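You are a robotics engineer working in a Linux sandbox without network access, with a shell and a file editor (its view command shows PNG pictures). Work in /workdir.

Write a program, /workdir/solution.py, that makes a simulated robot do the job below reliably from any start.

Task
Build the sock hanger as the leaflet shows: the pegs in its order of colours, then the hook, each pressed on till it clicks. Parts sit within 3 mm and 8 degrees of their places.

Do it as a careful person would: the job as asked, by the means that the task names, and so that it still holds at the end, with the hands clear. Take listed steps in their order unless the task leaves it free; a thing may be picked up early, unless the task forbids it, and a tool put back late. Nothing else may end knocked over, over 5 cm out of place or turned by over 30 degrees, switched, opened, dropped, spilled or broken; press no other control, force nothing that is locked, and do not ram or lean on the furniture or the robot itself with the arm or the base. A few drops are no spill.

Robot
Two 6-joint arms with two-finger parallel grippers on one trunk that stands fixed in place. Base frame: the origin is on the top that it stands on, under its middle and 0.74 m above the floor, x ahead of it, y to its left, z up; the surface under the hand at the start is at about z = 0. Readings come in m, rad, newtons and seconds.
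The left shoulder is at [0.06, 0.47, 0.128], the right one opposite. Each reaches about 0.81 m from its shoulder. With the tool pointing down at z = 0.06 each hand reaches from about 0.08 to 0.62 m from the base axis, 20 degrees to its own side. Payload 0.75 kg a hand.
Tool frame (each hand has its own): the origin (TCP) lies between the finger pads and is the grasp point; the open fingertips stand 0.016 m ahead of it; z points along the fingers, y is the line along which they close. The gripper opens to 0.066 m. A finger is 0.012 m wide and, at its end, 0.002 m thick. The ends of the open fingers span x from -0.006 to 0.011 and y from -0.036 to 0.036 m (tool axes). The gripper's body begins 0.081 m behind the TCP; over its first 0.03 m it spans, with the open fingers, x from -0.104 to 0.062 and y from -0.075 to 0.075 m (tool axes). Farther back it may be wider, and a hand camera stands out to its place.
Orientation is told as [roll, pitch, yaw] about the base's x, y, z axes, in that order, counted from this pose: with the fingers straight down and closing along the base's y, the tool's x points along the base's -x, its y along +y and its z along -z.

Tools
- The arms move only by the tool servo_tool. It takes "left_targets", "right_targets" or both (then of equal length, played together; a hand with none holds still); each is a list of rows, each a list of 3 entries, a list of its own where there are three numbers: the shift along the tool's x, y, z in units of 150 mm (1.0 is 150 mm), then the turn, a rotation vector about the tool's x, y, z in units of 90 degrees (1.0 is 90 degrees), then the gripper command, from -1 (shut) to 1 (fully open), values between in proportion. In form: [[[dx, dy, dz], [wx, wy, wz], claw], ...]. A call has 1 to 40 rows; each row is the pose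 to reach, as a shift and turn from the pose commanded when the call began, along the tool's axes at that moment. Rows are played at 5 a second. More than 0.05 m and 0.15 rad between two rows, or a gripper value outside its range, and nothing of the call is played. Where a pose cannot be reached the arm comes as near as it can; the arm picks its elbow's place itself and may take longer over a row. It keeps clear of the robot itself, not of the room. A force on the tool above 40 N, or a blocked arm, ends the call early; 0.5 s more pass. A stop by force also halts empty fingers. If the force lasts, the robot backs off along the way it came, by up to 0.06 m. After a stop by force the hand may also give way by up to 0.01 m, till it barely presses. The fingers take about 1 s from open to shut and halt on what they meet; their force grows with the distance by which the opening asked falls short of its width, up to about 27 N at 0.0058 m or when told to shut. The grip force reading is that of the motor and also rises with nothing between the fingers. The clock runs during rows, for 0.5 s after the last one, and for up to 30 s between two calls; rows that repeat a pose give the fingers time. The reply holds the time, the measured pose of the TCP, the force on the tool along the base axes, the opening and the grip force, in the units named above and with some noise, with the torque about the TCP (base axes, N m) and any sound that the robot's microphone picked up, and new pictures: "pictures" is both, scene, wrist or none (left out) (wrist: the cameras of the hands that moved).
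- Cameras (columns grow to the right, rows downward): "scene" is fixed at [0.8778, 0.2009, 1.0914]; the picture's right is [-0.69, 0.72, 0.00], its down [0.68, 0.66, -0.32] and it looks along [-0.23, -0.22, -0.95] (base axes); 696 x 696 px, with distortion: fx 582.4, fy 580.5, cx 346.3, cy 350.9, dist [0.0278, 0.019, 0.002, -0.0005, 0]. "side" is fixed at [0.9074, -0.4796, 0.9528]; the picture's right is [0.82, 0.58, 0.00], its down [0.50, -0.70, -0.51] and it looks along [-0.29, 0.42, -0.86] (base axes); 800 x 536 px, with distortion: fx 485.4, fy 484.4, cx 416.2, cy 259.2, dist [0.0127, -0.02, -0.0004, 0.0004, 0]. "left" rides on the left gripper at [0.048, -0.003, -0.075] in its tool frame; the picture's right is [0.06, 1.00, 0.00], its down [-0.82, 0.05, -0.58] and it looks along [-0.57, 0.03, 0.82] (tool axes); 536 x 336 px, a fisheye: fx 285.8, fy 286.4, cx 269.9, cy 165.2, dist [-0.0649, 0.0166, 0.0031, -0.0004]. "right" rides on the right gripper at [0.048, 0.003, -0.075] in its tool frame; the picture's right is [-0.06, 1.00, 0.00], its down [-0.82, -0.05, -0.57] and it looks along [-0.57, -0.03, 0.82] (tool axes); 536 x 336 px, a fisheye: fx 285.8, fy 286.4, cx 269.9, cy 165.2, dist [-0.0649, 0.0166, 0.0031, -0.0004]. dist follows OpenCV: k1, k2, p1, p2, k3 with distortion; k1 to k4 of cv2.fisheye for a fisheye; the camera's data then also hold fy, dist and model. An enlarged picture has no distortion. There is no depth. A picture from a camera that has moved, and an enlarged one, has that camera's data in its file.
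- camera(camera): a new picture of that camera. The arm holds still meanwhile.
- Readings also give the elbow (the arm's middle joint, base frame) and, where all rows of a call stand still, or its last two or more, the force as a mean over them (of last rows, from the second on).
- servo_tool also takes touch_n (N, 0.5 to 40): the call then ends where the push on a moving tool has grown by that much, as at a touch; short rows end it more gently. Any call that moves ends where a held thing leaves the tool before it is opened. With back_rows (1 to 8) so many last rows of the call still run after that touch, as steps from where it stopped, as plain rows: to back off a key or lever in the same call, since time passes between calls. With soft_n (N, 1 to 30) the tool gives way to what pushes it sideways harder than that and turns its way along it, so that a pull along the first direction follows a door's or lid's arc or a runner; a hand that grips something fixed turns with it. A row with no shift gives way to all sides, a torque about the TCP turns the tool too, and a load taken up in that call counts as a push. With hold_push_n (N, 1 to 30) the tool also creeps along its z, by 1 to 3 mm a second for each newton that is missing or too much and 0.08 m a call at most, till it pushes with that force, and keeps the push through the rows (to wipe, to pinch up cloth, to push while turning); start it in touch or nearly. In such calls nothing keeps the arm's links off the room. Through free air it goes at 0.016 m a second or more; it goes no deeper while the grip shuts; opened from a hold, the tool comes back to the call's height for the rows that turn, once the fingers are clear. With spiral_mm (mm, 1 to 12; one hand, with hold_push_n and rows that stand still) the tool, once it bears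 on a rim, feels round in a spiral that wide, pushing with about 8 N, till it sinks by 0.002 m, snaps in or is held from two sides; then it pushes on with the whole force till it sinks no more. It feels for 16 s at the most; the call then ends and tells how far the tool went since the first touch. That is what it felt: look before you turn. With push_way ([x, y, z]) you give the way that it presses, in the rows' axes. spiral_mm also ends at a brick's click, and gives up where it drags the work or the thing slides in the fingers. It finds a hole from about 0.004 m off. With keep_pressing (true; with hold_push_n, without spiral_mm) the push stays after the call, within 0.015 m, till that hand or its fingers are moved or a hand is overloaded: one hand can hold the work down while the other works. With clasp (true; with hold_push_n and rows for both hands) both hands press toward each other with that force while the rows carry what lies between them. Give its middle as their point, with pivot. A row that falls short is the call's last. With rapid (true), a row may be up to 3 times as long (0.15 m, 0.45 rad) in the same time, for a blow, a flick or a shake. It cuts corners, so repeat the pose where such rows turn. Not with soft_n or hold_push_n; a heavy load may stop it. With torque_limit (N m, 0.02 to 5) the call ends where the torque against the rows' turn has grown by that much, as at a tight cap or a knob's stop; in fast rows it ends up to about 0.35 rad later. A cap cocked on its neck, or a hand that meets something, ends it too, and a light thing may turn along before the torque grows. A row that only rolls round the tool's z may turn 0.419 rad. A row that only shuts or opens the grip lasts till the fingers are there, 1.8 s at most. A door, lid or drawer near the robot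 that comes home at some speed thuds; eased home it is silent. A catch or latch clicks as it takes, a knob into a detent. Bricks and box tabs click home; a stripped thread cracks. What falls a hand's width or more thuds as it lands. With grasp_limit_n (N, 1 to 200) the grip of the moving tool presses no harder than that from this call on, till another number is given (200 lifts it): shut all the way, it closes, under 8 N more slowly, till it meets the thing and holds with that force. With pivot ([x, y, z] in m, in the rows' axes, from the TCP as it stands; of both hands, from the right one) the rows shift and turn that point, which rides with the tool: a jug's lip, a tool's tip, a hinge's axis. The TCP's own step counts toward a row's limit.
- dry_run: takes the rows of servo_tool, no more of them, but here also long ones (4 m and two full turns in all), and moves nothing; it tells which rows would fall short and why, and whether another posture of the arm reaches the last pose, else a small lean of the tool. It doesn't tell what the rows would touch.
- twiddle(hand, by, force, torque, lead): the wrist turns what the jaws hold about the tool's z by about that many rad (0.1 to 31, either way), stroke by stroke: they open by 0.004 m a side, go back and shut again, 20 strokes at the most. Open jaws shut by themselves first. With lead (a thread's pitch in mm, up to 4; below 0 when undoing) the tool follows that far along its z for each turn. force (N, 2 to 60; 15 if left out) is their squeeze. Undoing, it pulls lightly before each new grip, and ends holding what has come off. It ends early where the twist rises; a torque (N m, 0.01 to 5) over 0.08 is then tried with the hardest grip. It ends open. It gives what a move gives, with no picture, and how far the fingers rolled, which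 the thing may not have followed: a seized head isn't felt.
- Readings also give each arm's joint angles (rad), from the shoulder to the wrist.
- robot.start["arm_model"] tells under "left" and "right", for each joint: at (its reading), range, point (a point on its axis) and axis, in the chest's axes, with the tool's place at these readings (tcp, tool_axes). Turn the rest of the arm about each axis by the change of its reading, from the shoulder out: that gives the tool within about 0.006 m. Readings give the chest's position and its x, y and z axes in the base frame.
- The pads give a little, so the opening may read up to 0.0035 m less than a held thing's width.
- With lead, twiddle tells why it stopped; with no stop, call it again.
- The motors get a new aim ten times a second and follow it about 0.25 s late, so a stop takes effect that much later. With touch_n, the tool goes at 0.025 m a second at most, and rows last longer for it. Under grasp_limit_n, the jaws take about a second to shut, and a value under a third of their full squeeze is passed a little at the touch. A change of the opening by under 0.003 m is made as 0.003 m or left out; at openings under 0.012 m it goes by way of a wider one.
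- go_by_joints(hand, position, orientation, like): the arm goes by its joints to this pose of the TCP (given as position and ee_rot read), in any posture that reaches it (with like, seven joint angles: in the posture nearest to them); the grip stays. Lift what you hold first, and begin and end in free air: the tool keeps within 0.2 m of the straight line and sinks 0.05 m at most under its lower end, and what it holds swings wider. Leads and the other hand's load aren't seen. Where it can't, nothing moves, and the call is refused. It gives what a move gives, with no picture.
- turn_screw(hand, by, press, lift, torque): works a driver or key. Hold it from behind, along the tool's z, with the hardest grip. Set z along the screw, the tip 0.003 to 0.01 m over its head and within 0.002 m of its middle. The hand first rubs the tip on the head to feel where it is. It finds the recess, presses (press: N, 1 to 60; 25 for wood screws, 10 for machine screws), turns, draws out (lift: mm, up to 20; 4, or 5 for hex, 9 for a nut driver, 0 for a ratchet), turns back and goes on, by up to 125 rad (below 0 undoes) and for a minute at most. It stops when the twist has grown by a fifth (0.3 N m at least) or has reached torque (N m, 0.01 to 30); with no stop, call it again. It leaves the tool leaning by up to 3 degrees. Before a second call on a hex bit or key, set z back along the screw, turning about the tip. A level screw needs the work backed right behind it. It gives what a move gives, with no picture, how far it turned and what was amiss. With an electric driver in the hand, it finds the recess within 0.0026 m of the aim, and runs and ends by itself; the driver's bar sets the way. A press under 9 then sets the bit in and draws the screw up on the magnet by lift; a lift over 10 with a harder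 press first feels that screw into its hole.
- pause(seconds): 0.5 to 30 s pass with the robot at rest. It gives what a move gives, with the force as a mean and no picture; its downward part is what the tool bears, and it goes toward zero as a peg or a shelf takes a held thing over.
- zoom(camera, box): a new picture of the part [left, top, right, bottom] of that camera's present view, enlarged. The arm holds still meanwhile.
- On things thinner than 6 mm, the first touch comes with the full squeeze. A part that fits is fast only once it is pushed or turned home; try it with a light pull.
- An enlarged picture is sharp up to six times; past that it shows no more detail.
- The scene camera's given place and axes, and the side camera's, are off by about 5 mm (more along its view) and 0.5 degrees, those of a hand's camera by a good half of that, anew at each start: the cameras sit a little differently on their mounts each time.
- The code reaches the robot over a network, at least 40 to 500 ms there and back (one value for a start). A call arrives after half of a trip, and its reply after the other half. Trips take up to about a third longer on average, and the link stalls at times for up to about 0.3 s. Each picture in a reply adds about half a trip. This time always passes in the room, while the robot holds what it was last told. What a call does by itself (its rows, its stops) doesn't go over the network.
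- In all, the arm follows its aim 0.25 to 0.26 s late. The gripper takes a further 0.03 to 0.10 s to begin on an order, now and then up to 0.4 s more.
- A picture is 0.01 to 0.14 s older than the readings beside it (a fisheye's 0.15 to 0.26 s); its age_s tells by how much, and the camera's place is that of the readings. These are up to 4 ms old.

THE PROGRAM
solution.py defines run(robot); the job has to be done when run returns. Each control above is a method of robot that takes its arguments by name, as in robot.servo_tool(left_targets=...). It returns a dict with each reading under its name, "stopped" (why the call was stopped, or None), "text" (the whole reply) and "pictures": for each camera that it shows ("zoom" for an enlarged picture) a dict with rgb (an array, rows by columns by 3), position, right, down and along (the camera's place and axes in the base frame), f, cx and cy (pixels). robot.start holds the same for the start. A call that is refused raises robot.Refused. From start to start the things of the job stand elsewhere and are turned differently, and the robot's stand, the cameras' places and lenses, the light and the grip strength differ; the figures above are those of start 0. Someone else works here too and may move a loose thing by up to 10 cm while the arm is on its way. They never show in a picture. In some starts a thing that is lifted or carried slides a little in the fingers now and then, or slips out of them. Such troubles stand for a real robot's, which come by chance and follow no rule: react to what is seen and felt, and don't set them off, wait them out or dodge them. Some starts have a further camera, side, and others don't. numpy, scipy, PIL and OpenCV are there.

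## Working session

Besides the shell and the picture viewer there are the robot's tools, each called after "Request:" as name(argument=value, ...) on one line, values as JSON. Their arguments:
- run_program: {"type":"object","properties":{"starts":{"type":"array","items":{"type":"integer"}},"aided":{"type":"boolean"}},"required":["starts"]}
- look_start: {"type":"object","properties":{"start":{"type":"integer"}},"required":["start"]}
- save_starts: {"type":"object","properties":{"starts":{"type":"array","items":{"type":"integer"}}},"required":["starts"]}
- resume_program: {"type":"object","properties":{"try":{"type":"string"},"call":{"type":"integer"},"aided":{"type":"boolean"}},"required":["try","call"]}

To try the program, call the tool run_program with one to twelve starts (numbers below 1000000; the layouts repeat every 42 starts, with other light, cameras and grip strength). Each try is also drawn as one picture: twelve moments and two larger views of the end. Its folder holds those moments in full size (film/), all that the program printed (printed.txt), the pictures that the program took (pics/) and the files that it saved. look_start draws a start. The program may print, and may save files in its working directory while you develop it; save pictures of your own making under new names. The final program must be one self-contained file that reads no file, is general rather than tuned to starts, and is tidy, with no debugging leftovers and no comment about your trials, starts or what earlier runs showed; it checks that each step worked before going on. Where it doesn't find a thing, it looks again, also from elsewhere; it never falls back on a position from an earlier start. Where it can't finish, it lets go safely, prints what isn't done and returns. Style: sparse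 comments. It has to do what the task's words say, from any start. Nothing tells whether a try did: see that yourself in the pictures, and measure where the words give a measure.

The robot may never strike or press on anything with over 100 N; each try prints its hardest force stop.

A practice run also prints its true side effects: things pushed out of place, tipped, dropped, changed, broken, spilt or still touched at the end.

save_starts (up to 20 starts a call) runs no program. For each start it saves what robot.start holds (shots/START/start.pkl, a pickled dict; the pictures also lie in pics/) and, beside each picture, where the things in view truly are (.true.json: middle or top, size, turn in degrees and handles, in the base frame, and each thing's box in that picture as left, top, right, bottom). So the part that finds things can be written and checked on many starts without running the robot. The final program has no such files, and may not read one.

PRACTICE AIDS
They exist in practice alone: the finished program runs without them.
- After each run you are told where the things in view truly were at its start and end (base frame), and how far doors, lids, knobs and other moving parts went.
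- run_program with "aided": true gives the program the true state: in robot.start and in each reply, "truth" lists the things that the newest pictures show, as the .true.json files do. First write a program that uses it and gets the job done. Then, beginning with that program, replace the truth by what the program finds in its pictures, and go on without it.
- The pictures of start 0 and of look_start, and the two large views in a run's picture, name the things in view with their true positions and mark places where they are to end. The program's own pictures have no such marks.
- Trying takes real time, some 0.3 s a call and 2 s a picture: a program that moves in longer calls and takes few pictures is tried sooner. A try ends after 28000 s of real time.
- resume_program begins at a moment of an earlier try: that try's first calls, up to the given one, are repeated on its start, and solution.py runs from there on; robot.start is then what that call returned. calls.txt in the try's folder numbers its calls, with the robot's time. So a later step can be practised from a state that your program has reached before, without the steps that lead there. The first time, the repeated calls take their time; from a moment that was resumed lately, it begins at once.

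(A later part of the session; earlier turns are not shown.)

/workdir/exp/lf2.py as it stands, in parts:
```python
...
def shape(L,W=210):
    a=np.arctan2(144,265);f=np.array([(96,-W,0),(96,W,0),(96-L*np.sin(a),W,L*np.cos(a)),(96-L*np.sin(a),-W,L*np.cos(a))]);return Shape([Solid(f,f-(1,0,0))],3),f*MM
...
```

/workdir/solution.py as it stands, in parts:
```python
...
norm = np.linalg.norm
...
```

Request:
run_program(starts=[226,227,228,229,230,231,232,233,234,235,236,237])

```text
start 226: the program ran to its end; ended at 770 s after 552 calls; force stops 0; side effects: none; picture: runs/034_start226/film.png
truly, at the start (base frame, m): sock hanger frame middle [0.453, 0.004, 0.009], turned 107.0 degrees; red sock peg middle [0.429, -0.332, 0.011], turned 119.0 degrees; orange sock peg middle [0.561, 0.373, 0.011], turned 116.0 degrees; yellow sock peg middle [0.525, -0.279, 0.011], turned 119.0 degrees; green sock peg middle [0.578, -0.375, 0.011], turned 119.0 degrees; teal sock peg middle [0.532, 0.432, 0.011], turned 116.0 degrees; blue sock peg middle [0.481, -0.428, 0.011], turned 119.0 degrees; purple sock peg middle [0.589, 0.315, 0.011], turned 116.0 degrees; hanger hook middle [0.458, 0.323, 0.01], turned 116.0 degrees; hanger leaflet middle [0.189, -0.008, 0.133], turned 87.0 degrees; hanger hook tray middle [0.51, 0.348, 0.007], turned 116.0 degrees; hanger peg tray middle [0.506, -0.352, 0.007], turned 119.0 degrees
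truly, at the end (base frame, m): sock hanger frame middle [0.449, 0.001, 0.009], turned 108.0 degrees; red sock peg middle [0.552, -0.124, 0.012], turned 108.0 degrees; orange sock peg middle [0.537, -0.077, 0.012], turned 107.0 degrees; yellow sock peg middle [0.522, -0.029, 0.012], turned 108.0 degrees; green sock peg middle [0.507, 0.019, 0.011], turned 108.0 degrees; teal sock peg middle [0.492, 0.067, 0.012], turned 108.0 degrees; blue sock peg middle [0.476, 0.114, 0.012], turned 108.0 degrees; purple sock peg middle [0.461, 0.162, 0.012], turned 108.0 degrees; hanger hook middle [0.389, -0.018, 0.011], turned 108.0 degrees; hanger peg tray middle [0.506, -0.352, 0.007], turned 119.0 degrees; hanger hook tray middle [0.51, 0.348, 0.007], turned 116.0 degrees
The sock hanger is built.

start 227: the program ran to its end; ended at 700 s after 556 calls; force stops 0; side effects: none; picture: runs/034_start227/film.png
truly, at the start (base frame, m): sock hanger frame middle [0.439, 0.02, 0.009], turned 79.0 degrees; red sock peg middle [0.419, -0.297, 0.011], turned 109.0 degrees; orange sock peg middle [0.576, 0.348, 0.011], turned 99.0 degrees; yellow sock peg middle [0.523, -0.262, 0.011], turned 109.0 degrees; green sock peg middle [0.558, -0.366, 0.011], turned 109.0 degrees; teal sock peg middle [0.566, 0.412, 0.011], turned 99.0 degrees; blue sock peg middle [0.454, -0.401, 0.011], turned 109.0 degrees; purple sock peg middle [0.585, 0.284, 0.011], turned 99.0 degrees; hanger hook middle [0.463, 0.331, 0.01], turned 99.0 degrees; hanger leaflet middle [0.199, 0.05, 0.133], turned 84.0 degrees; hanger peg tray middle [0.492, -0.33, 0.007], turned 109.0 degrees; hanger hook tray middle [0.52, 0.339, 0.007], turned 99.0 degrees
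truly, at the end (base frame, m): sock hanger frame middle [0.405, 0.017, 0.009], turned 79.0 degrees; red sock peg middle [0.437, -0.141, 0.012], turned 79.0 degrees; orange sock peg middle [0.446, -0.092, 0.012], turned 79.0 degrees; yellow sock peg middle [0.455, -0.043, 0.011], turned 80.0 degrees; green sock peg middle [0.465, 0.006, 0.011], turned 79.0 degrees; teal sock peg middle [0.474, 0.055, 0.011], turned 79.0 degrees; blue sock peg middle [0.483, 0.105, 0.012], turned 80.0 degrees; purple sock peg middle [0.493, 0.154, 0.012], turned 80.0 degrees; hanger hook middle [0.343, 0.029, 0.011], turned 80.0 degrees; hanger peg tray middle [0.492, -0.33, 0.007], turned 109.0 degrees; hanger hook tray middle [0.52, 0.339, 0.007], turned 99.0 degrees
The sock hanger is built.

start 228: the program ran to its end; ended at 896 s after 733 calls; force stops 0; side effects: none; picture: runs/034_start228/film.png
truly, at the start (base frame, m): sock hanger frame middle [0.486, -0.02, 0.009], turned 90.0 degrees; red sock peg middle [0.455, -0.286, 0.011], turned 80.0 degrees; orange sock peg middle [0.575, 0.344, 0.011], turned 62.0 degrees; yellow sock peg middle [0.564, -0.304, 0.011], turned 80.0 degrees; green sock peg middle [0.546, -0.413, 0.011], turned 80.0 degrees; teal sock peg middle [0.606, 0.401, 0.011], turned 62.0 degrees; blue sock peg middle [0.437, -0.394, 0.011], turned 80.0 degrees; purple sock peg middle [0.544, 0.287, 0.011], turned 62.0 degrees; hanger hook middle [0.474, 0.398, 0.01], turned 62.0 degrees; hanger leaflet middle [0.24, 0.041, 0.133], turned 90.0 degrees; hanger peg tray middle [0.504, -0.35, 0.007], turned 80.0 degrees; hanger hook tray middle [0.525, 0.371, 0.007], turned 62.0 degrees
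truly, at the end (base frame, m): sock hanger frame middle [0.476, -0.025, 0.009], turned 90.0 degrees; red sock peg middle [0.536, -0.175, 0.012], turned 91.0 degrees; orange sock peg middle [0.536, -0.125, 0.012], turned 90.0 degrees; yellow sock peg middle [0.536, -0.075, 0.011], turned 91.0 degrees; green sock peg middle [0.536, -0.025, 0.011], turned 90.0 degrees; teal sock peg middle [0.536, 0.025, 0.012], turned 90.0 degrees; blue sock peg middle [0.536, 0.075, 0.012], turned 90.0 degrees; purple sock peg middle [0.536, 0.125, 0.012], turned 91.0 degrees; hanger hook middle [0.413, -0.025, 0.011], turned 89.0 degrees; hanger hook tray middle [0.525, 0.371, 0.007], turned 62.0 degrees; hanger peg tray middle [0.504, -0.35, 0.007], turned 80.0 degrees
Setback: the orange peg is not where it was seen.
Setback: the orange peg slid in the fingers.
The sock hanger is built.

start 229: the program ran to its end; ended at 812 s after 632 calls; force stops 0; side effects: none; picture: runs/034_start229/film.png
truly, at the start (base frame, m): sock hanger frame middle [0.454, -0.026, 0.009], turned 93.0 degrees; red sock peg middle [0.456, -0.296, 0.011], turned 82.0 degrees; orange sock peg middle [0.574, 0.352, 0.011], turned 81.0 degrees; yellow sock peg middle [0.565, -0.312, 0.011], turned 82.0 degrees; green sock peg middle [0.549, -0.421, 0.011], turned 82.0 degrees; teal sock peg middle [0.585, 0.416, 0.011], turned 81.0 degrees; blue sock peg middle [0.44, -0.405, 0.011], turned 82.0 degrees; purple sock peg middle [0.564, 0.288, 0.011], turned 81.0 degrees; hanger hook middle [0.462, 0.371, 0.01], turned 81.0 degrees; hanger leaflet middle [0.228, -0.003, 0.133], turned 88.0 degrees; hanger peg tray middle [0.506, -0.359, 0.007], turned 82.0 degrees; hanger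 hook tray middle [0.518, 0.361, 0.007], turned 81.0 degrees
truly, at the end (base frame, m): sock hanger frame middle [0.462, -0.044, 0.009], turned 93.0 degrees; red sock peg middle [0.531, -0.191, 0.012], turned 93.0 degrees; orange sock peg middle [0.528, -0.141, 0.012], turned 93.0 degrees; yellow sock peg middle [0.525, -0.091, 0.011], turned 93.0 degrees; green sock peg middle [0.523, -0.041, 0.011], turned 94.0 degrees; teal sock peg middle [0.52, 0.009, 0.012], turned 93.0 degrees; blue sock peg middle [0.517, 0.059, 0.012], turned 93.0 degrees; purple sock peg middle [0.514, 0.109, 0.012], turned 93.0 degrees; hanger hook middle [0.399, -0.048, 0.011], turned 93.0 degrees; hanger peg tray middle [0.506, -0.359, 0.007], turned 82.0 degrees; hanger hook tray middle [0.518, 0.361, 0.007], turned 81.0 degrees
The sock hanger is built.

start 230: the program ran to its end; ended at 668 s after 554 calls; force stops 0; side effects: none; picture: runs/034_start230/film.png
truly, at the start (base frame, m): sock hanger frame middle [0.439, 0.016, 0.009], turned 74.0 degrees; red sock peg middle [0.418, -0.269, 0.011], turned 97.0 degrees; orange sock peg middle [0.564, 0.398, 0.011], turned 111.0 degrees; yellow sock peg middle [0.527, -0.256, 0.011], turned 97.0 degrees; green sock peg middle [0.54, -0.365, 0.011], turned 97.0 degrees; teal sock peg middle [0.541, 0.459, 0.011], turned 111.0 degrees; blue sock peg middle [0.431, -0.378, 0.011], turned 97.0 degrees; purple sock peg middle [0.587, 0.337, 0.011], turned 111.0 degrees; hanger hook middle [0.457, 0.358, 0.01], turned 111.0 degrees; hanger leaflet middle [0.196, 0.012, 0.133], turned 99.0 degrees; hanger peg tray middle [0.482, -0.317, 0.007], turned 97.0 degrees; hanger hook tray middle [0.511, 0.378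, 0.007], turned 111.0 degrees
truly, at the end (base frame, m): sock hanger frame middle [0.421, 0.037, 0.009], turned 74.0 degrees; red sock peg middle [0.436, -0.124, 0.011], turned 73.0 degrees; orange sock peg middle [0.45, -0.076, 0.011], turned 73.0 degrees; yellow sock peg middle [0.465, -0.028, 0.012], turned 73.0 degrees; green sock peg middle [0.479, 0.02, 0.012], turned 74.0 degrees; teal sock peg middle [0.493, 0.068, 0.012], turned 74.0 degrees; blue sock peg middle [0.507, 0.116, 0.011], turned 73.0 degrees; purple sock peg middle [0.521, 0.164, 0.012], turned 73.0 degrees; hanger hook middle [0.36, 0.054, 0.011], turned 74.0 degrees; hanger hook tray middle [0.511, 0.378, 0.007], turned 111.0 degrees; hanger peg tray middle [0.482, -0.317, 0.007], turned 97.0 degrees
The sock hanger is built.

start 231: the program ran to its end; ended at 695 s after 571 calls; force stops 0; side effects: none; picture: runs/034_start231/film.png
truly, at the start (base frame, m): sock hanger frame middle [0.397, 0.048, 0.009], turned 86.0 degrees; red sock peg middle [0.452, -0.216, 0.011], turned 62.0 degrees; orange sock peg middle [0.524, 0.38, 0.011], turned 96.0 degrees; yellow sock peg middle [0.548, -0.268, 0.011], turned 62.0 degrees; green sock peg middle [0.496, -0.365, 0.011], turned 62.0 degrees; teal sock peg middle [0.517, 0.445, 0.011], turned 96.0 degrees; blue sock peg middle [0.399, -0.313, 0.011], turned 62.0 degrees; purple sock peg middle [0.531, 0.316, 0.011], turned 96.0 degrees; hanger hook middle [0.41, 0.369, 0.01], turned 96.0 degrees; hanger leaflet middle [0.166, 0.088, 0.133], turned 92.0 degrees; hanger hook tray middle [0.467, 0.374, 0.007], turned 96.0 degrees; hanger peg tray middle [0.477, -0.292, 0.007], turned 62.0 degrees
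truly, at the end (base frame, m): sock hanger frame middle [0.383, 0.057, 0.009], turned 85.0 degrees; red sock peg middle [0.43, -0.098, 0.012], turned 86.0 degrees; orange sock peg middle [0.434, -0.048, 0.012], turned 85.0 degrees; yellow sock peg middle [0.438, 0.001, 0.012], turned 85.0 degrees; green sock peg middle [0.443, 0.051, 0.012], turned 85.0 degrees; teal sock peg middle [0.447, 0.101, 0.012], turned 85.0 degrees; blue sock peg middle [0.451, 0.151, 0.012], turned 85.0 degrees; purple sock peg middle [0.456, 0.201, 0.012], turned 85.0 degrees; hanger hook middle [0.32, 0.062, 0.011], turned 85.0 degrees; hanger hook tray middle [0.467, 0.374, 0.007], turned 96.0 degrees; hanger peg tray middle [0.477, -0.292, 0.007], turned 62.0 degrees
The sock hanger is built.

start 232: the program ran to its end; ended at 786 s after 609 calls; force stops 0; side effects: none; picture: runs/034_start232/film.png
truly, at the start (base frame, m): sock hanger frame middle [0.478, 0.061, 0.009], turned 91.0 degrees; red sock peg middle [0.436, -0.275, 0.011], turned 120.0 degrees; orange sock peg middle [0.572, 0.444, 0.011], turned 107.0 degrees; yellow sock peg middle [0.532, -0.221, 0.011], turned 120.0 degrees; green sock peg middle [0.586, -0.316, 0.011], turned 120.0 degrees; teal sock peg middle [0.553, 0.506, 0.011], turned 107.0 degrees; blue sock peg middle [0.491, -0.371, 0.011], turned 120.0 degrees; purple sock peg middle [0.592, 0.382, 0.011], turned 107.0 degrees; hanger hook middle [0.463, 0.41, 0.01], turned 107.0 degrees; hanger leaflet middle [0.203, 0.087, 0.133], turned 90.0 degrees; hanger peg tray middle [0.514, -0.294, 0.007], turned 120.0 degrees; hanger hook tray middle [0.518, 0.427, 0.007], turned 107.0 degrees
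truly, at the end (base frame, m): sock hanger frame middle [0.448, 0.084, 0.009], turned 90.0 degrees; red sock peg middle [0.51, -0.066, 0.012], turned 91.0 degrees; orange sock peg middle [0.509, -0.016, 0.011], turned 91.0 degrees; yellow sock peg middle [0.509, 0.034, 0.012], turned 91.0 degrees; green sock peg middle [0.509, 0.084, 0.012], turned 91.0 degrees; teal sock peg middle [0.508, 0.134, 0.012], turned 90.0 degrees; blue sock peg middle [0.508, 0.184, 0.012], turned 90.0 degrees; purple sock peg middle [0.508, 0.234, 0.012], turned 90.0 degrees; hanger hook middle [0.385, 0.084, 0.011], turned 90.0 degrees; hanger hook tray middle [0.518, 0.427, 0.007], turned 107.0 degrees; hanger peg tray middle [0.514, -0.294, 0.007], turned 120.0 degrees
The sock hanger is built.

start 233: the program ran to its end; ended at 745 s after 592 calls; force stops 0; side effects: none; picture: runs/034_start233/film.png
truly, at the start (base frame, m): sock hanger frame middle [0.478, -0.015, 0.009], turned 73.0 degrees; red sock peg middle [0.455, -0.297, 0.011], turned 99.0 degrees; orange sock peg middle [0.579, 0.318, 0.011], turned 78.0 degrees; yellow sock peg middle [0.564, -0.281, 0.011], turned 99.0 degrees; green sock peg middle [0.581, -0.389, 0.011], turned 99.0 degrees; teal sock peg middle [0.592, 0.381, 0.011], turned 78.0 degrees; blue sock peg middle [0.472, -0.406, 0.011], turned 99.0 degrees; purple sock peg middle [0.566, 0.254, 0.011], turned 78.0 degrees; hanger hook middle [0.467, 0.341, 0.01], turned 78.0 degrees; hanger leaflet middle [0.223, -0.018, 0.133], turned 82.0 degrees; hanger peg tray middle [0.521, -0.343, 0.007], turned 99.0 degrees; hanger hook tray middle [0.523, 0.329, 0.007], turned 78.0 degrees
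truly, at the end (base frame, m): sock hanger frame middle [0.48, 0.007, 0.009], turned 72.0 degrees; red sock peg middle [0.49, -0.155, 0.012], turned 72.0 degrees; orange sock peg middle [0.506, -0.107, 0.012], turned 72.0 degrees; yellow sock peg middle [0.522, -0.059, 0.011], turned 73.0 degrees; green sock peg middle [0.537, -0.012, 0.012], turned 72.0 degrees; teal sock peg middle [0.552, 0.035, 0.012], turned 71.0 degrees; blue sock peg middle [0.568, 0.083, 0.012], turned 71.0 degrees; purple sock peg middle [0.583, 0.131, 0.012], turned 72.0 degrees; hanger hook middle [0.419, 0.026, 0.011], turned 73.0 degrees; hanger peg tray middle [0.521, -0.343, 0.007], turned 99.0 degrees; hanger hook tray middle [0.523, 0.329, 0.007], turned 78.0 degrees
The sock hanger is built.

start 234: the program ran to its end; ended at 823 s after 677 calls; force stops 0; side effects: none; picture: runs/034_start234/film.png
truly, at the start (base frame, m): sock hanger frame middle [0.485, -0.019, 0.009], turned 87.0 degrees; red sock peg middle [0.42, -0.272, 0.011], turned 90.0 degrees; orange sock peg middle [0.567, 0.319, 0.011], turned 81.0 degrees; yellow sock peg middle [0.53, -0.272, 0.011], turned 90.0 degrees; green sock peg middle [0.529, -0.382, 0.011], turned 90.0 degrees; teal sock peg middle [0.577, 0.383, 0.011], turned 81.0 degrees; blue sock peg middle [0.419, -0.382, 0.011], turned 90.0 degrees; purple sock peg middle [0.558, 0.255, 0.011], turned 81.0 degrees; hanger hook middle [0.454, 0.336, 0.01], turned 81.0 degrees; hanger leaflet middle [0.203, 0.043, 0.133], turned 81.0 degrees; hanger peg tray middle [0.478, -0.327, 0.007], turned 90.0 degrees; hanger hook tray middle [0.511, 0.327, 0.007], turned 81.0 degrees
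truly, at the end (base frame, m): sock hanger frame middle [0.461, -0.001, 0.009], turned 88.0 degrees; red sock peg middle [0.515, -0.154, 0.012], turned 87.0 degrees; orange sock peg middle [0.517, -0.104, 0.012], turned 87.0 degrees; yellow sock peg middle [0.519, -0.054, 0.011], turned 87.0 degrees; green sock peg middle [0.521, -0.004, 0.011], turned 87.0 degrees; teal sock peg middle [0.523, 0.046, 0.012], turned 88.0 degrees; blue sock peg middle [0.525, 0.096, 0.012], turned 88.0 degrees; purple sock peg middle [0.527, 0.146, 0.012], turned 88.0 degrees; hanger hook middle [0.398, 0.002, 0.011], turned 87.0 degrees; hanger peg tray middle [0.478, -0.327, 0.007], turned 90.0 degrees; hanger hook tray middle [0.511, 0.327, 0.007], turned 81.0 degrees
Setback: the red peg is not where it was seen.
The sock hanger is built.

start 235: the program ran to its end; ended at 1152 s after 654 calls; force stops 0; side effects: none; picture: runs/034_start235/film.png
truly, at the start (base frame, m): sock hanger frame middle [0.481, -0.025, 0.009], turned 86.0 degrees; red sock peg middle [0.45, -0.299, 0.011], turned 87.0 degrees; orange sock peg middle [0.562, 0.334, 0.011], turned 94.0 degrees; yellow sock peg middle [0.56, -0.305, 0.011], turned 87.0 degrees; green sock peg middle [0.554, -0.415, 0.011], turned 87.0 degrees; teal sock peg middle [0.557, 0.399, 0.011], turned 94.0 degrees; blue sock peg middle [0.444, -0.409, 0.011], turned 87.0 degrees; purple sock peg middle [0.566, 0.269, 0.011], turned 94.0 degrees; hanger hook middle [0.447, 0.327, 0.01], turned 94.0 degrees; hanger leaflet middle [0.212, 0.007, 0.133], turned 74.0 degrees; hanger hook tray middle [0.505, 0.33, 0.007], turned 94.0 degrees; hanger peg tray middle [0.505, -0.357, 0.007], turned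 87.0 degrees
truly, at the end (base frame, m): sock hanger frame middle [0.465, -0.005, 0.009], turned 86.0 degrees; red sock peg middle [0.516, -0.158, 0.012], turned 86.0 degrees; orange sock peg middle [0.519, -0.109, 0.012], turned 86.0 degrees; yellow sock peg middle [0.522, -0.058, 0.011], turned 86.0 degrees; green sock peg middle [0.525, -0.008, 0.012], turned 87.0 degrees; teal sock peg middle [0.528, 0.041, 0.012], turned 86.0 degrees; blue sock peg middle [0.531, 0.091, 0.012], turned 86.0 degrees; purple sock peg middle [0.535, 0.141, 0.012], turned 87.0 degrees; hanger hook middle [0.402, -0.001, 0.011], turned 86.0 degrees; hanger peg tray middle [0.505, -0.357, 0.007], turned 87.0 degrees; hanger hook tray middle [0.505, 0.33, 0.007], turned 94.0 degrees
The sock hanger is built.

start 236: the program ran to its end; ended at 675 s after 575 calls; force stops 0; side effects: none; picture: runs/034_start236/film.png
truly, at the start (base frame, m): sock hanger frame middle [0.47, 0.009, 0.009], turned 76.0 degrees; red sock peg middle [0.469, -0.299, 0.011], turned 88.0 degrees; orange sock peg middle [0.566, 0.32, 0.011], turned 84.0 degrees; yellow sock peg middle [0.578, -0.303, 0.011], turned 88.0 degrees; green sock peg middle [0.574, -0.413, 0.011], turned 88.0 degrees; teal sock peg middle [0.573, 0.385, 0.011], turned 84.0 degrees; blue sock peg middle [0.464, -0.409, 0.011], turned 88.0 degrees; purple sock peg middle [0.559, 0.255, 0.011], turned 84.0 degrees; hanger hook middle [0.453, 0.333, 0.01], turned 84.0 degrees; hanger leaflet middle [0.182, 0.032, 0.133], turned 86.0 degrees; hanger peg tray middle [0.525, -0.356, 0.007], turned 88.0 degrees; hanger hook tray middle [0.51, 0.326, 0.007], turned 84.0 degrees
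truly, at the end (base frame, m): sock hanger frame middle [0.446, -0.007, 0.009], turned 75.0 degrees; red sock peg middle [0.466, -0.167, 0.011], turned 75.0 degrees; orange sock peg middle [0.478, -0.119, 0.012], turned 75.0 degrees; yellow sock peg middle [0.491, -0.07, 0.012], turned 75.0 degrees; green sock peg middle [0.504, -0.022, 0.011], turned 75.0 degrees; teal sock peg middle [0.517, 0.026, 0.011], turned 75.0 degrees; blue sock peg middle [0.53, 0.075, 0.012], turned 75.0 degrees; purple sock peg middle [0.543, 0.123, 0.012], turned 75.0 degrees; hanger hook middle [0.385, 0.01, 0.011], turned 74.0 degrees; hanger peg tray middle [0.525, -0.356, 0.007], turned 88.0 degrees; hanger hook tray middle [0.51, 0.326, 0.007], turned 84.0 degrees
The sock hanger is built.

start 237: the program ran to its end; ended at 881 s after 630 calls; force stops 0; side effects: none; picture: runs/034_start237/film.png
truly, at the start (base frame, m): sock hanger frame middle [0.454, -0.006, 0.009], turned 83.0 degrees; red sock peg middle [0.468, -0.259, 0.011], turned 85.0 degrees; orange sock peg middle [0.581, 0.325, 0.011], turned 85.0 degrees; yellow sock peg middle [0.578, -0.268, 0.011], turned 85.0 degrees; green sock peg middle [0.569, -0.378, 0.011], turned 85.0 degrees; teal sock peg middle [0.586, 0.39, 0.011], turned 85.0 degrees; blue sock peg middle [0.459, -0.369, 0.011], turned 85.0 degrees; purple sock peg middle [0.575, 0.26, 0.011], turned 85.0 degrees; hanger hook middle [0.467, 0.335, 0.01], turned 85.0 degrees; hanger leaflet middle [0.217, 0.036, 0.133], turned 85.0 degrees; hanger hook tray middle [0.524, 0.33, 0.007], turned 85.0 degrees; hanger peg tray middle [0.522, -0.319, 0.007], turned 85.0 degrees
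truly, at the end (base frame, m): sock hanger frame middle [0.444, -0.008, 0.009], turned 83.0 degrees; red sock peg middle [0.486, -0.163, 0.012], turned 84.0 degrees; orange sock peg middle [0.492, -0.114, 0.011], turned 83.0 degrees; yellow sock peg middle [0.498, -0.064, 0.012], turned 83.0 degrees; green sock peg middle [0.503, -0.015, 0.012], turned 83.0 degrees; teal sock peg middle [0.509, 0.035, 0.013], turned 82.0 degrees; blue sock peg middle [0.515, 0.085, 0.012], turned 83.0 degrees; purple sock peg middle [0.521, 0.134, 0.012], turned 83.0 degrees; hanger hook middle [0.381, 0.0, 0.011], turned 83.0 degrees; hanger hook tray middle [0.524, 0.33, 0.007], turned 85.0 degrees; hanger peg tray middle [0.522, -0.319, 0.007], turned 85.0 degrees
Setback: the yellow peg is not where it was seen.
The sock hanger is built.
```

```bash
cd /workdir; md5sum solution.py runs/034_start237/solution.py; python3 - <<'E'
import numpy as np
D={226:"453 4|449 1 108|552 -124 12 108|537 -77 12 107|522 -29 12 108|507 19 11 108|492 67 12 108|476 114 12 108|461 162 12 108|389 -18 11 108",
227:"439 20|405 17 79|437 -141 12 79|446 -92 12 79|455 -43 11 80|465 6 11 79|474 55 11 79|483 105 12 80|493 154 12 80|343 29 11 80",
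228:"486 -20|476 -25 90|536 -175 12 91|536 -125 12 90|536 -75 11 91|536 -25 11 90|536 25 12 90|536 75 12 90|536 125 12 91|413 -25 11 89",
229:"454 -26|462 -44 93|531 -191 12 93|528 -141 12 93|525 -91 11 93|523 -41 11 94|520 9 12 93|517 59 12 93|514 109 12 93|399 -48 11 93",
230:"439 16|421 37 74|436 -124 11 73|450 -76 11 73|465 -28 12 73|479 20 12 74|493 68 12 74|507 116 11 73|521 164 12 73|360 54 11 74",
231:"397 48|383 57 85|430 -98 12 86|434 -48 12 85|438 1 12 85|443 51 12 85|447 101 12 85|451 151 12 85|456 201 12 85|320 62 11 85",
232:"478 61|448 84 90|510 -66 12 91|509 -16 11 91|509 34 12 91|509 84 12 91|508 134 12 90|508 184 12 90|508 234 12 90|385 84 11 90",
233:"478 -15|480 7 72|490 -155 12 72|506 -107 12 72|522 -59 11 73|537 -12 12 72|552 35 12 71|568 83 12 71|583 131 12 72|419 26 11 73",
234:"485 -19|461 -1 88|515 -154 12 87|517 -104 12 87|519 -54 11 87|521 -4 11 87|523 46 12 88|525 96 12 88|527 146 12 88|398 2 11 87",
235:"481 -25|465 -5 86|516 -158 12 86|519 -109 12 86|522 -58 11 86|525 -8 12 87|528 41 12 86|531 91 12 86|535 141 12 87|402 -1 11 86",
236:"470 9|446 -7 75|466 -167 11 75|478 -119 12 75|491 -70 12 75|504 -22 11 75|517 26 11 75|530 75 12 75|543 123 12 75|385 10 11 74",
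237:"454 -6|444 -8 83|486 -163 12 84|492 -114 11 83|498 -64 12 83|503 -15 12 83|509 35 13 82|515 85 12 83|521 134 12 83|381 0 11 83"}
N=np.array([(60.3,50*k,10.6) for k in range(-3,4)]+[(-63,0,10.6)])
for s,t in D.items():
    r=[np.array(p.split(),float) for p in t.split('|')];f=r[1];P=np.array(r[2:]);a=np.radians(f[2]-90)
    L=np.c_[(P[:,:2]-f[:2])@np.array([[np.cos(a),-np.sin(a)],[np.sin(a),np.cos(a)]]),P[:,2]]
    print(s,'worst offset %.1f mm, worst turn %.0f deg, frame moved %.0f mm'%(np.linalg.norm(L-N,axis=1).max(),abs(P[:,3]-f[2]).max(),np.linalg.norm(f[:2]-r[0])))
E
python3 - <<'E'
import glob,cv2,numpy as np,re
z=sorted(glob.glob('/workdir/runs/034_start228/pics/*zoom*.png'),key=lambda p:int(re.findall(r'\d+',p.split('/')[-1])[0]))
print(len(z))
ims=[cv2.imread(p) for p in (z[-10],z[-9])]
cv2.imwrite('/workdir/v/final.png',np.hstack([cv2.resize(i,(int(i.shape[1]*700/i.shape[0]),700)) for i in ims]))
E
```

```text
8e6e76f51daac51857786c8f98db15d0  solution.py
8e6e76f51daac51857786c8f98db15d0  runs/034_start237/solution.py
226 worst offset 2.1 mm, worst turn 1 deg, frame moved 5 mm
227 worst offset 2.1 mm, worst turn 1 deg, frame moved 34 mm
228 worst offset 1.4 mm, worst turn 1 deg, frame moved 11 mm
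229 worst offset 1.7 mm, worst turn 1 deg, frame moved 20 mm
230 worst offset 1.7 mm, worst turn 1 deg, frame moved 28 mm
231 worst offset 1.8 mm, worst turn 1 deg, frame moved 17 mm
232 worst offset 2.2 mm, worst turn 1 deg, frame moved 38 mm
233 worst offset 1.9 mm, worst turn 1 deg, frame moved 22 mm
234 worst offset 2.0 mm, worst turn 1 deg, frame moved 30 mm
235 worst offset 2.1 mm, worst turn 1 deg, frame moved 26 mm
236 worst offset 1.7 mm, worst turn 1 deg, frame moved 29 mm
237 worst offset 2.7 mm, worst turn 1 deg, frame moved 10 mm
253
```

View /workdir/v/final.png

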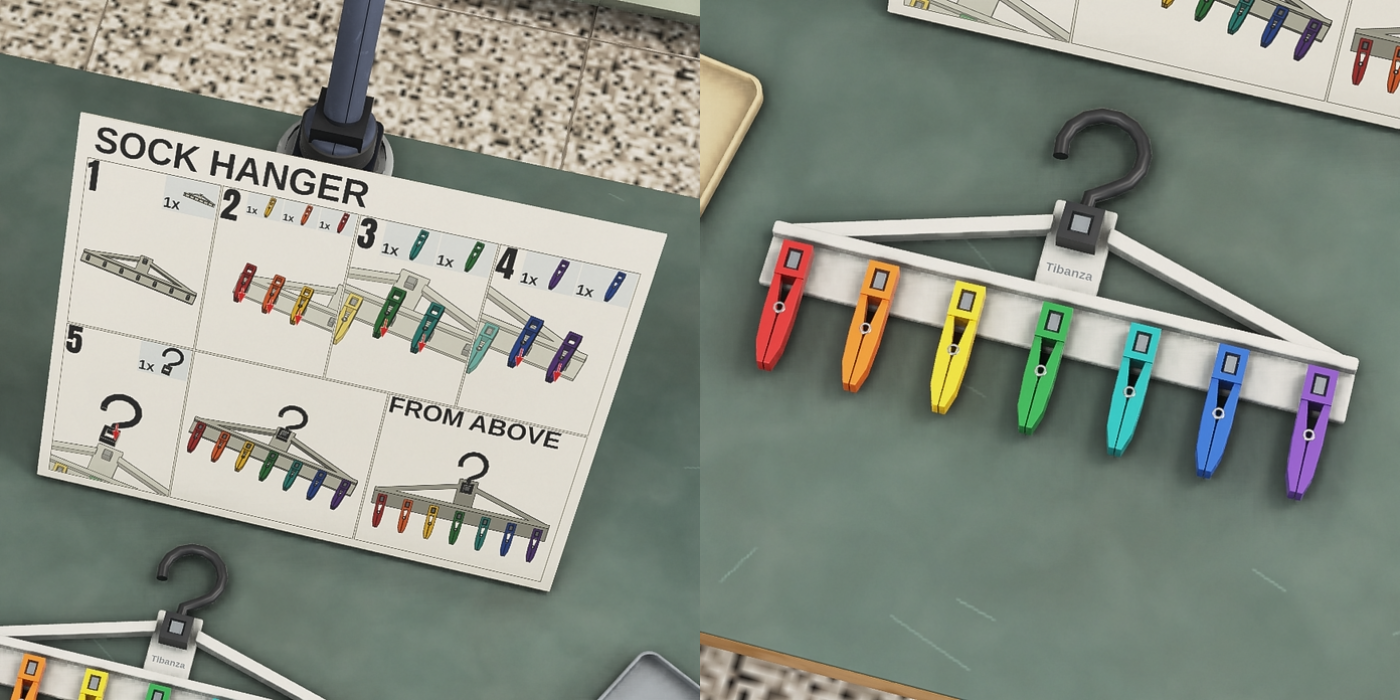

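View /workdir/runs/034_start228/film.png

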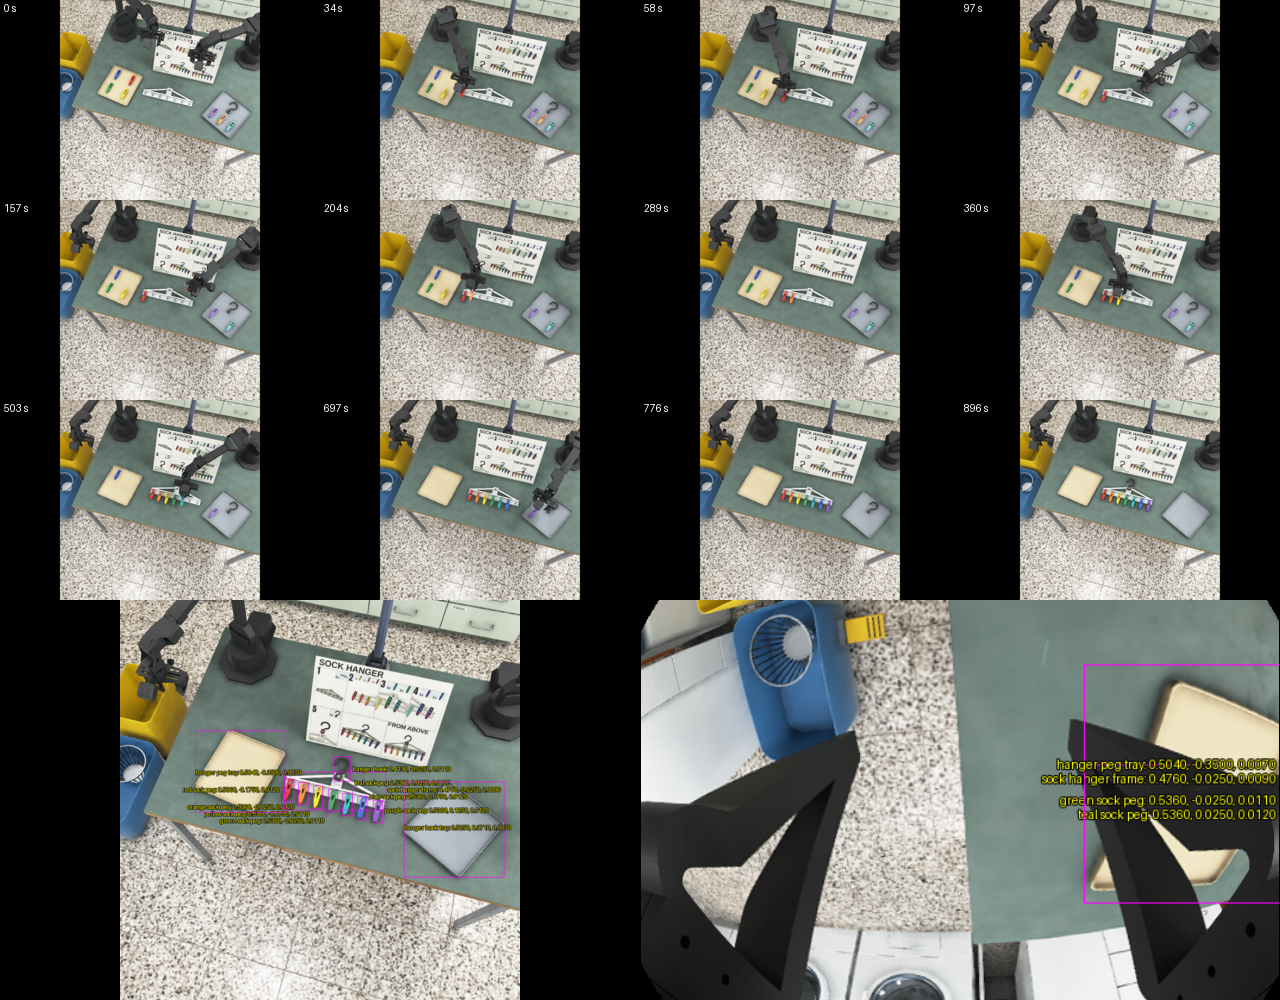

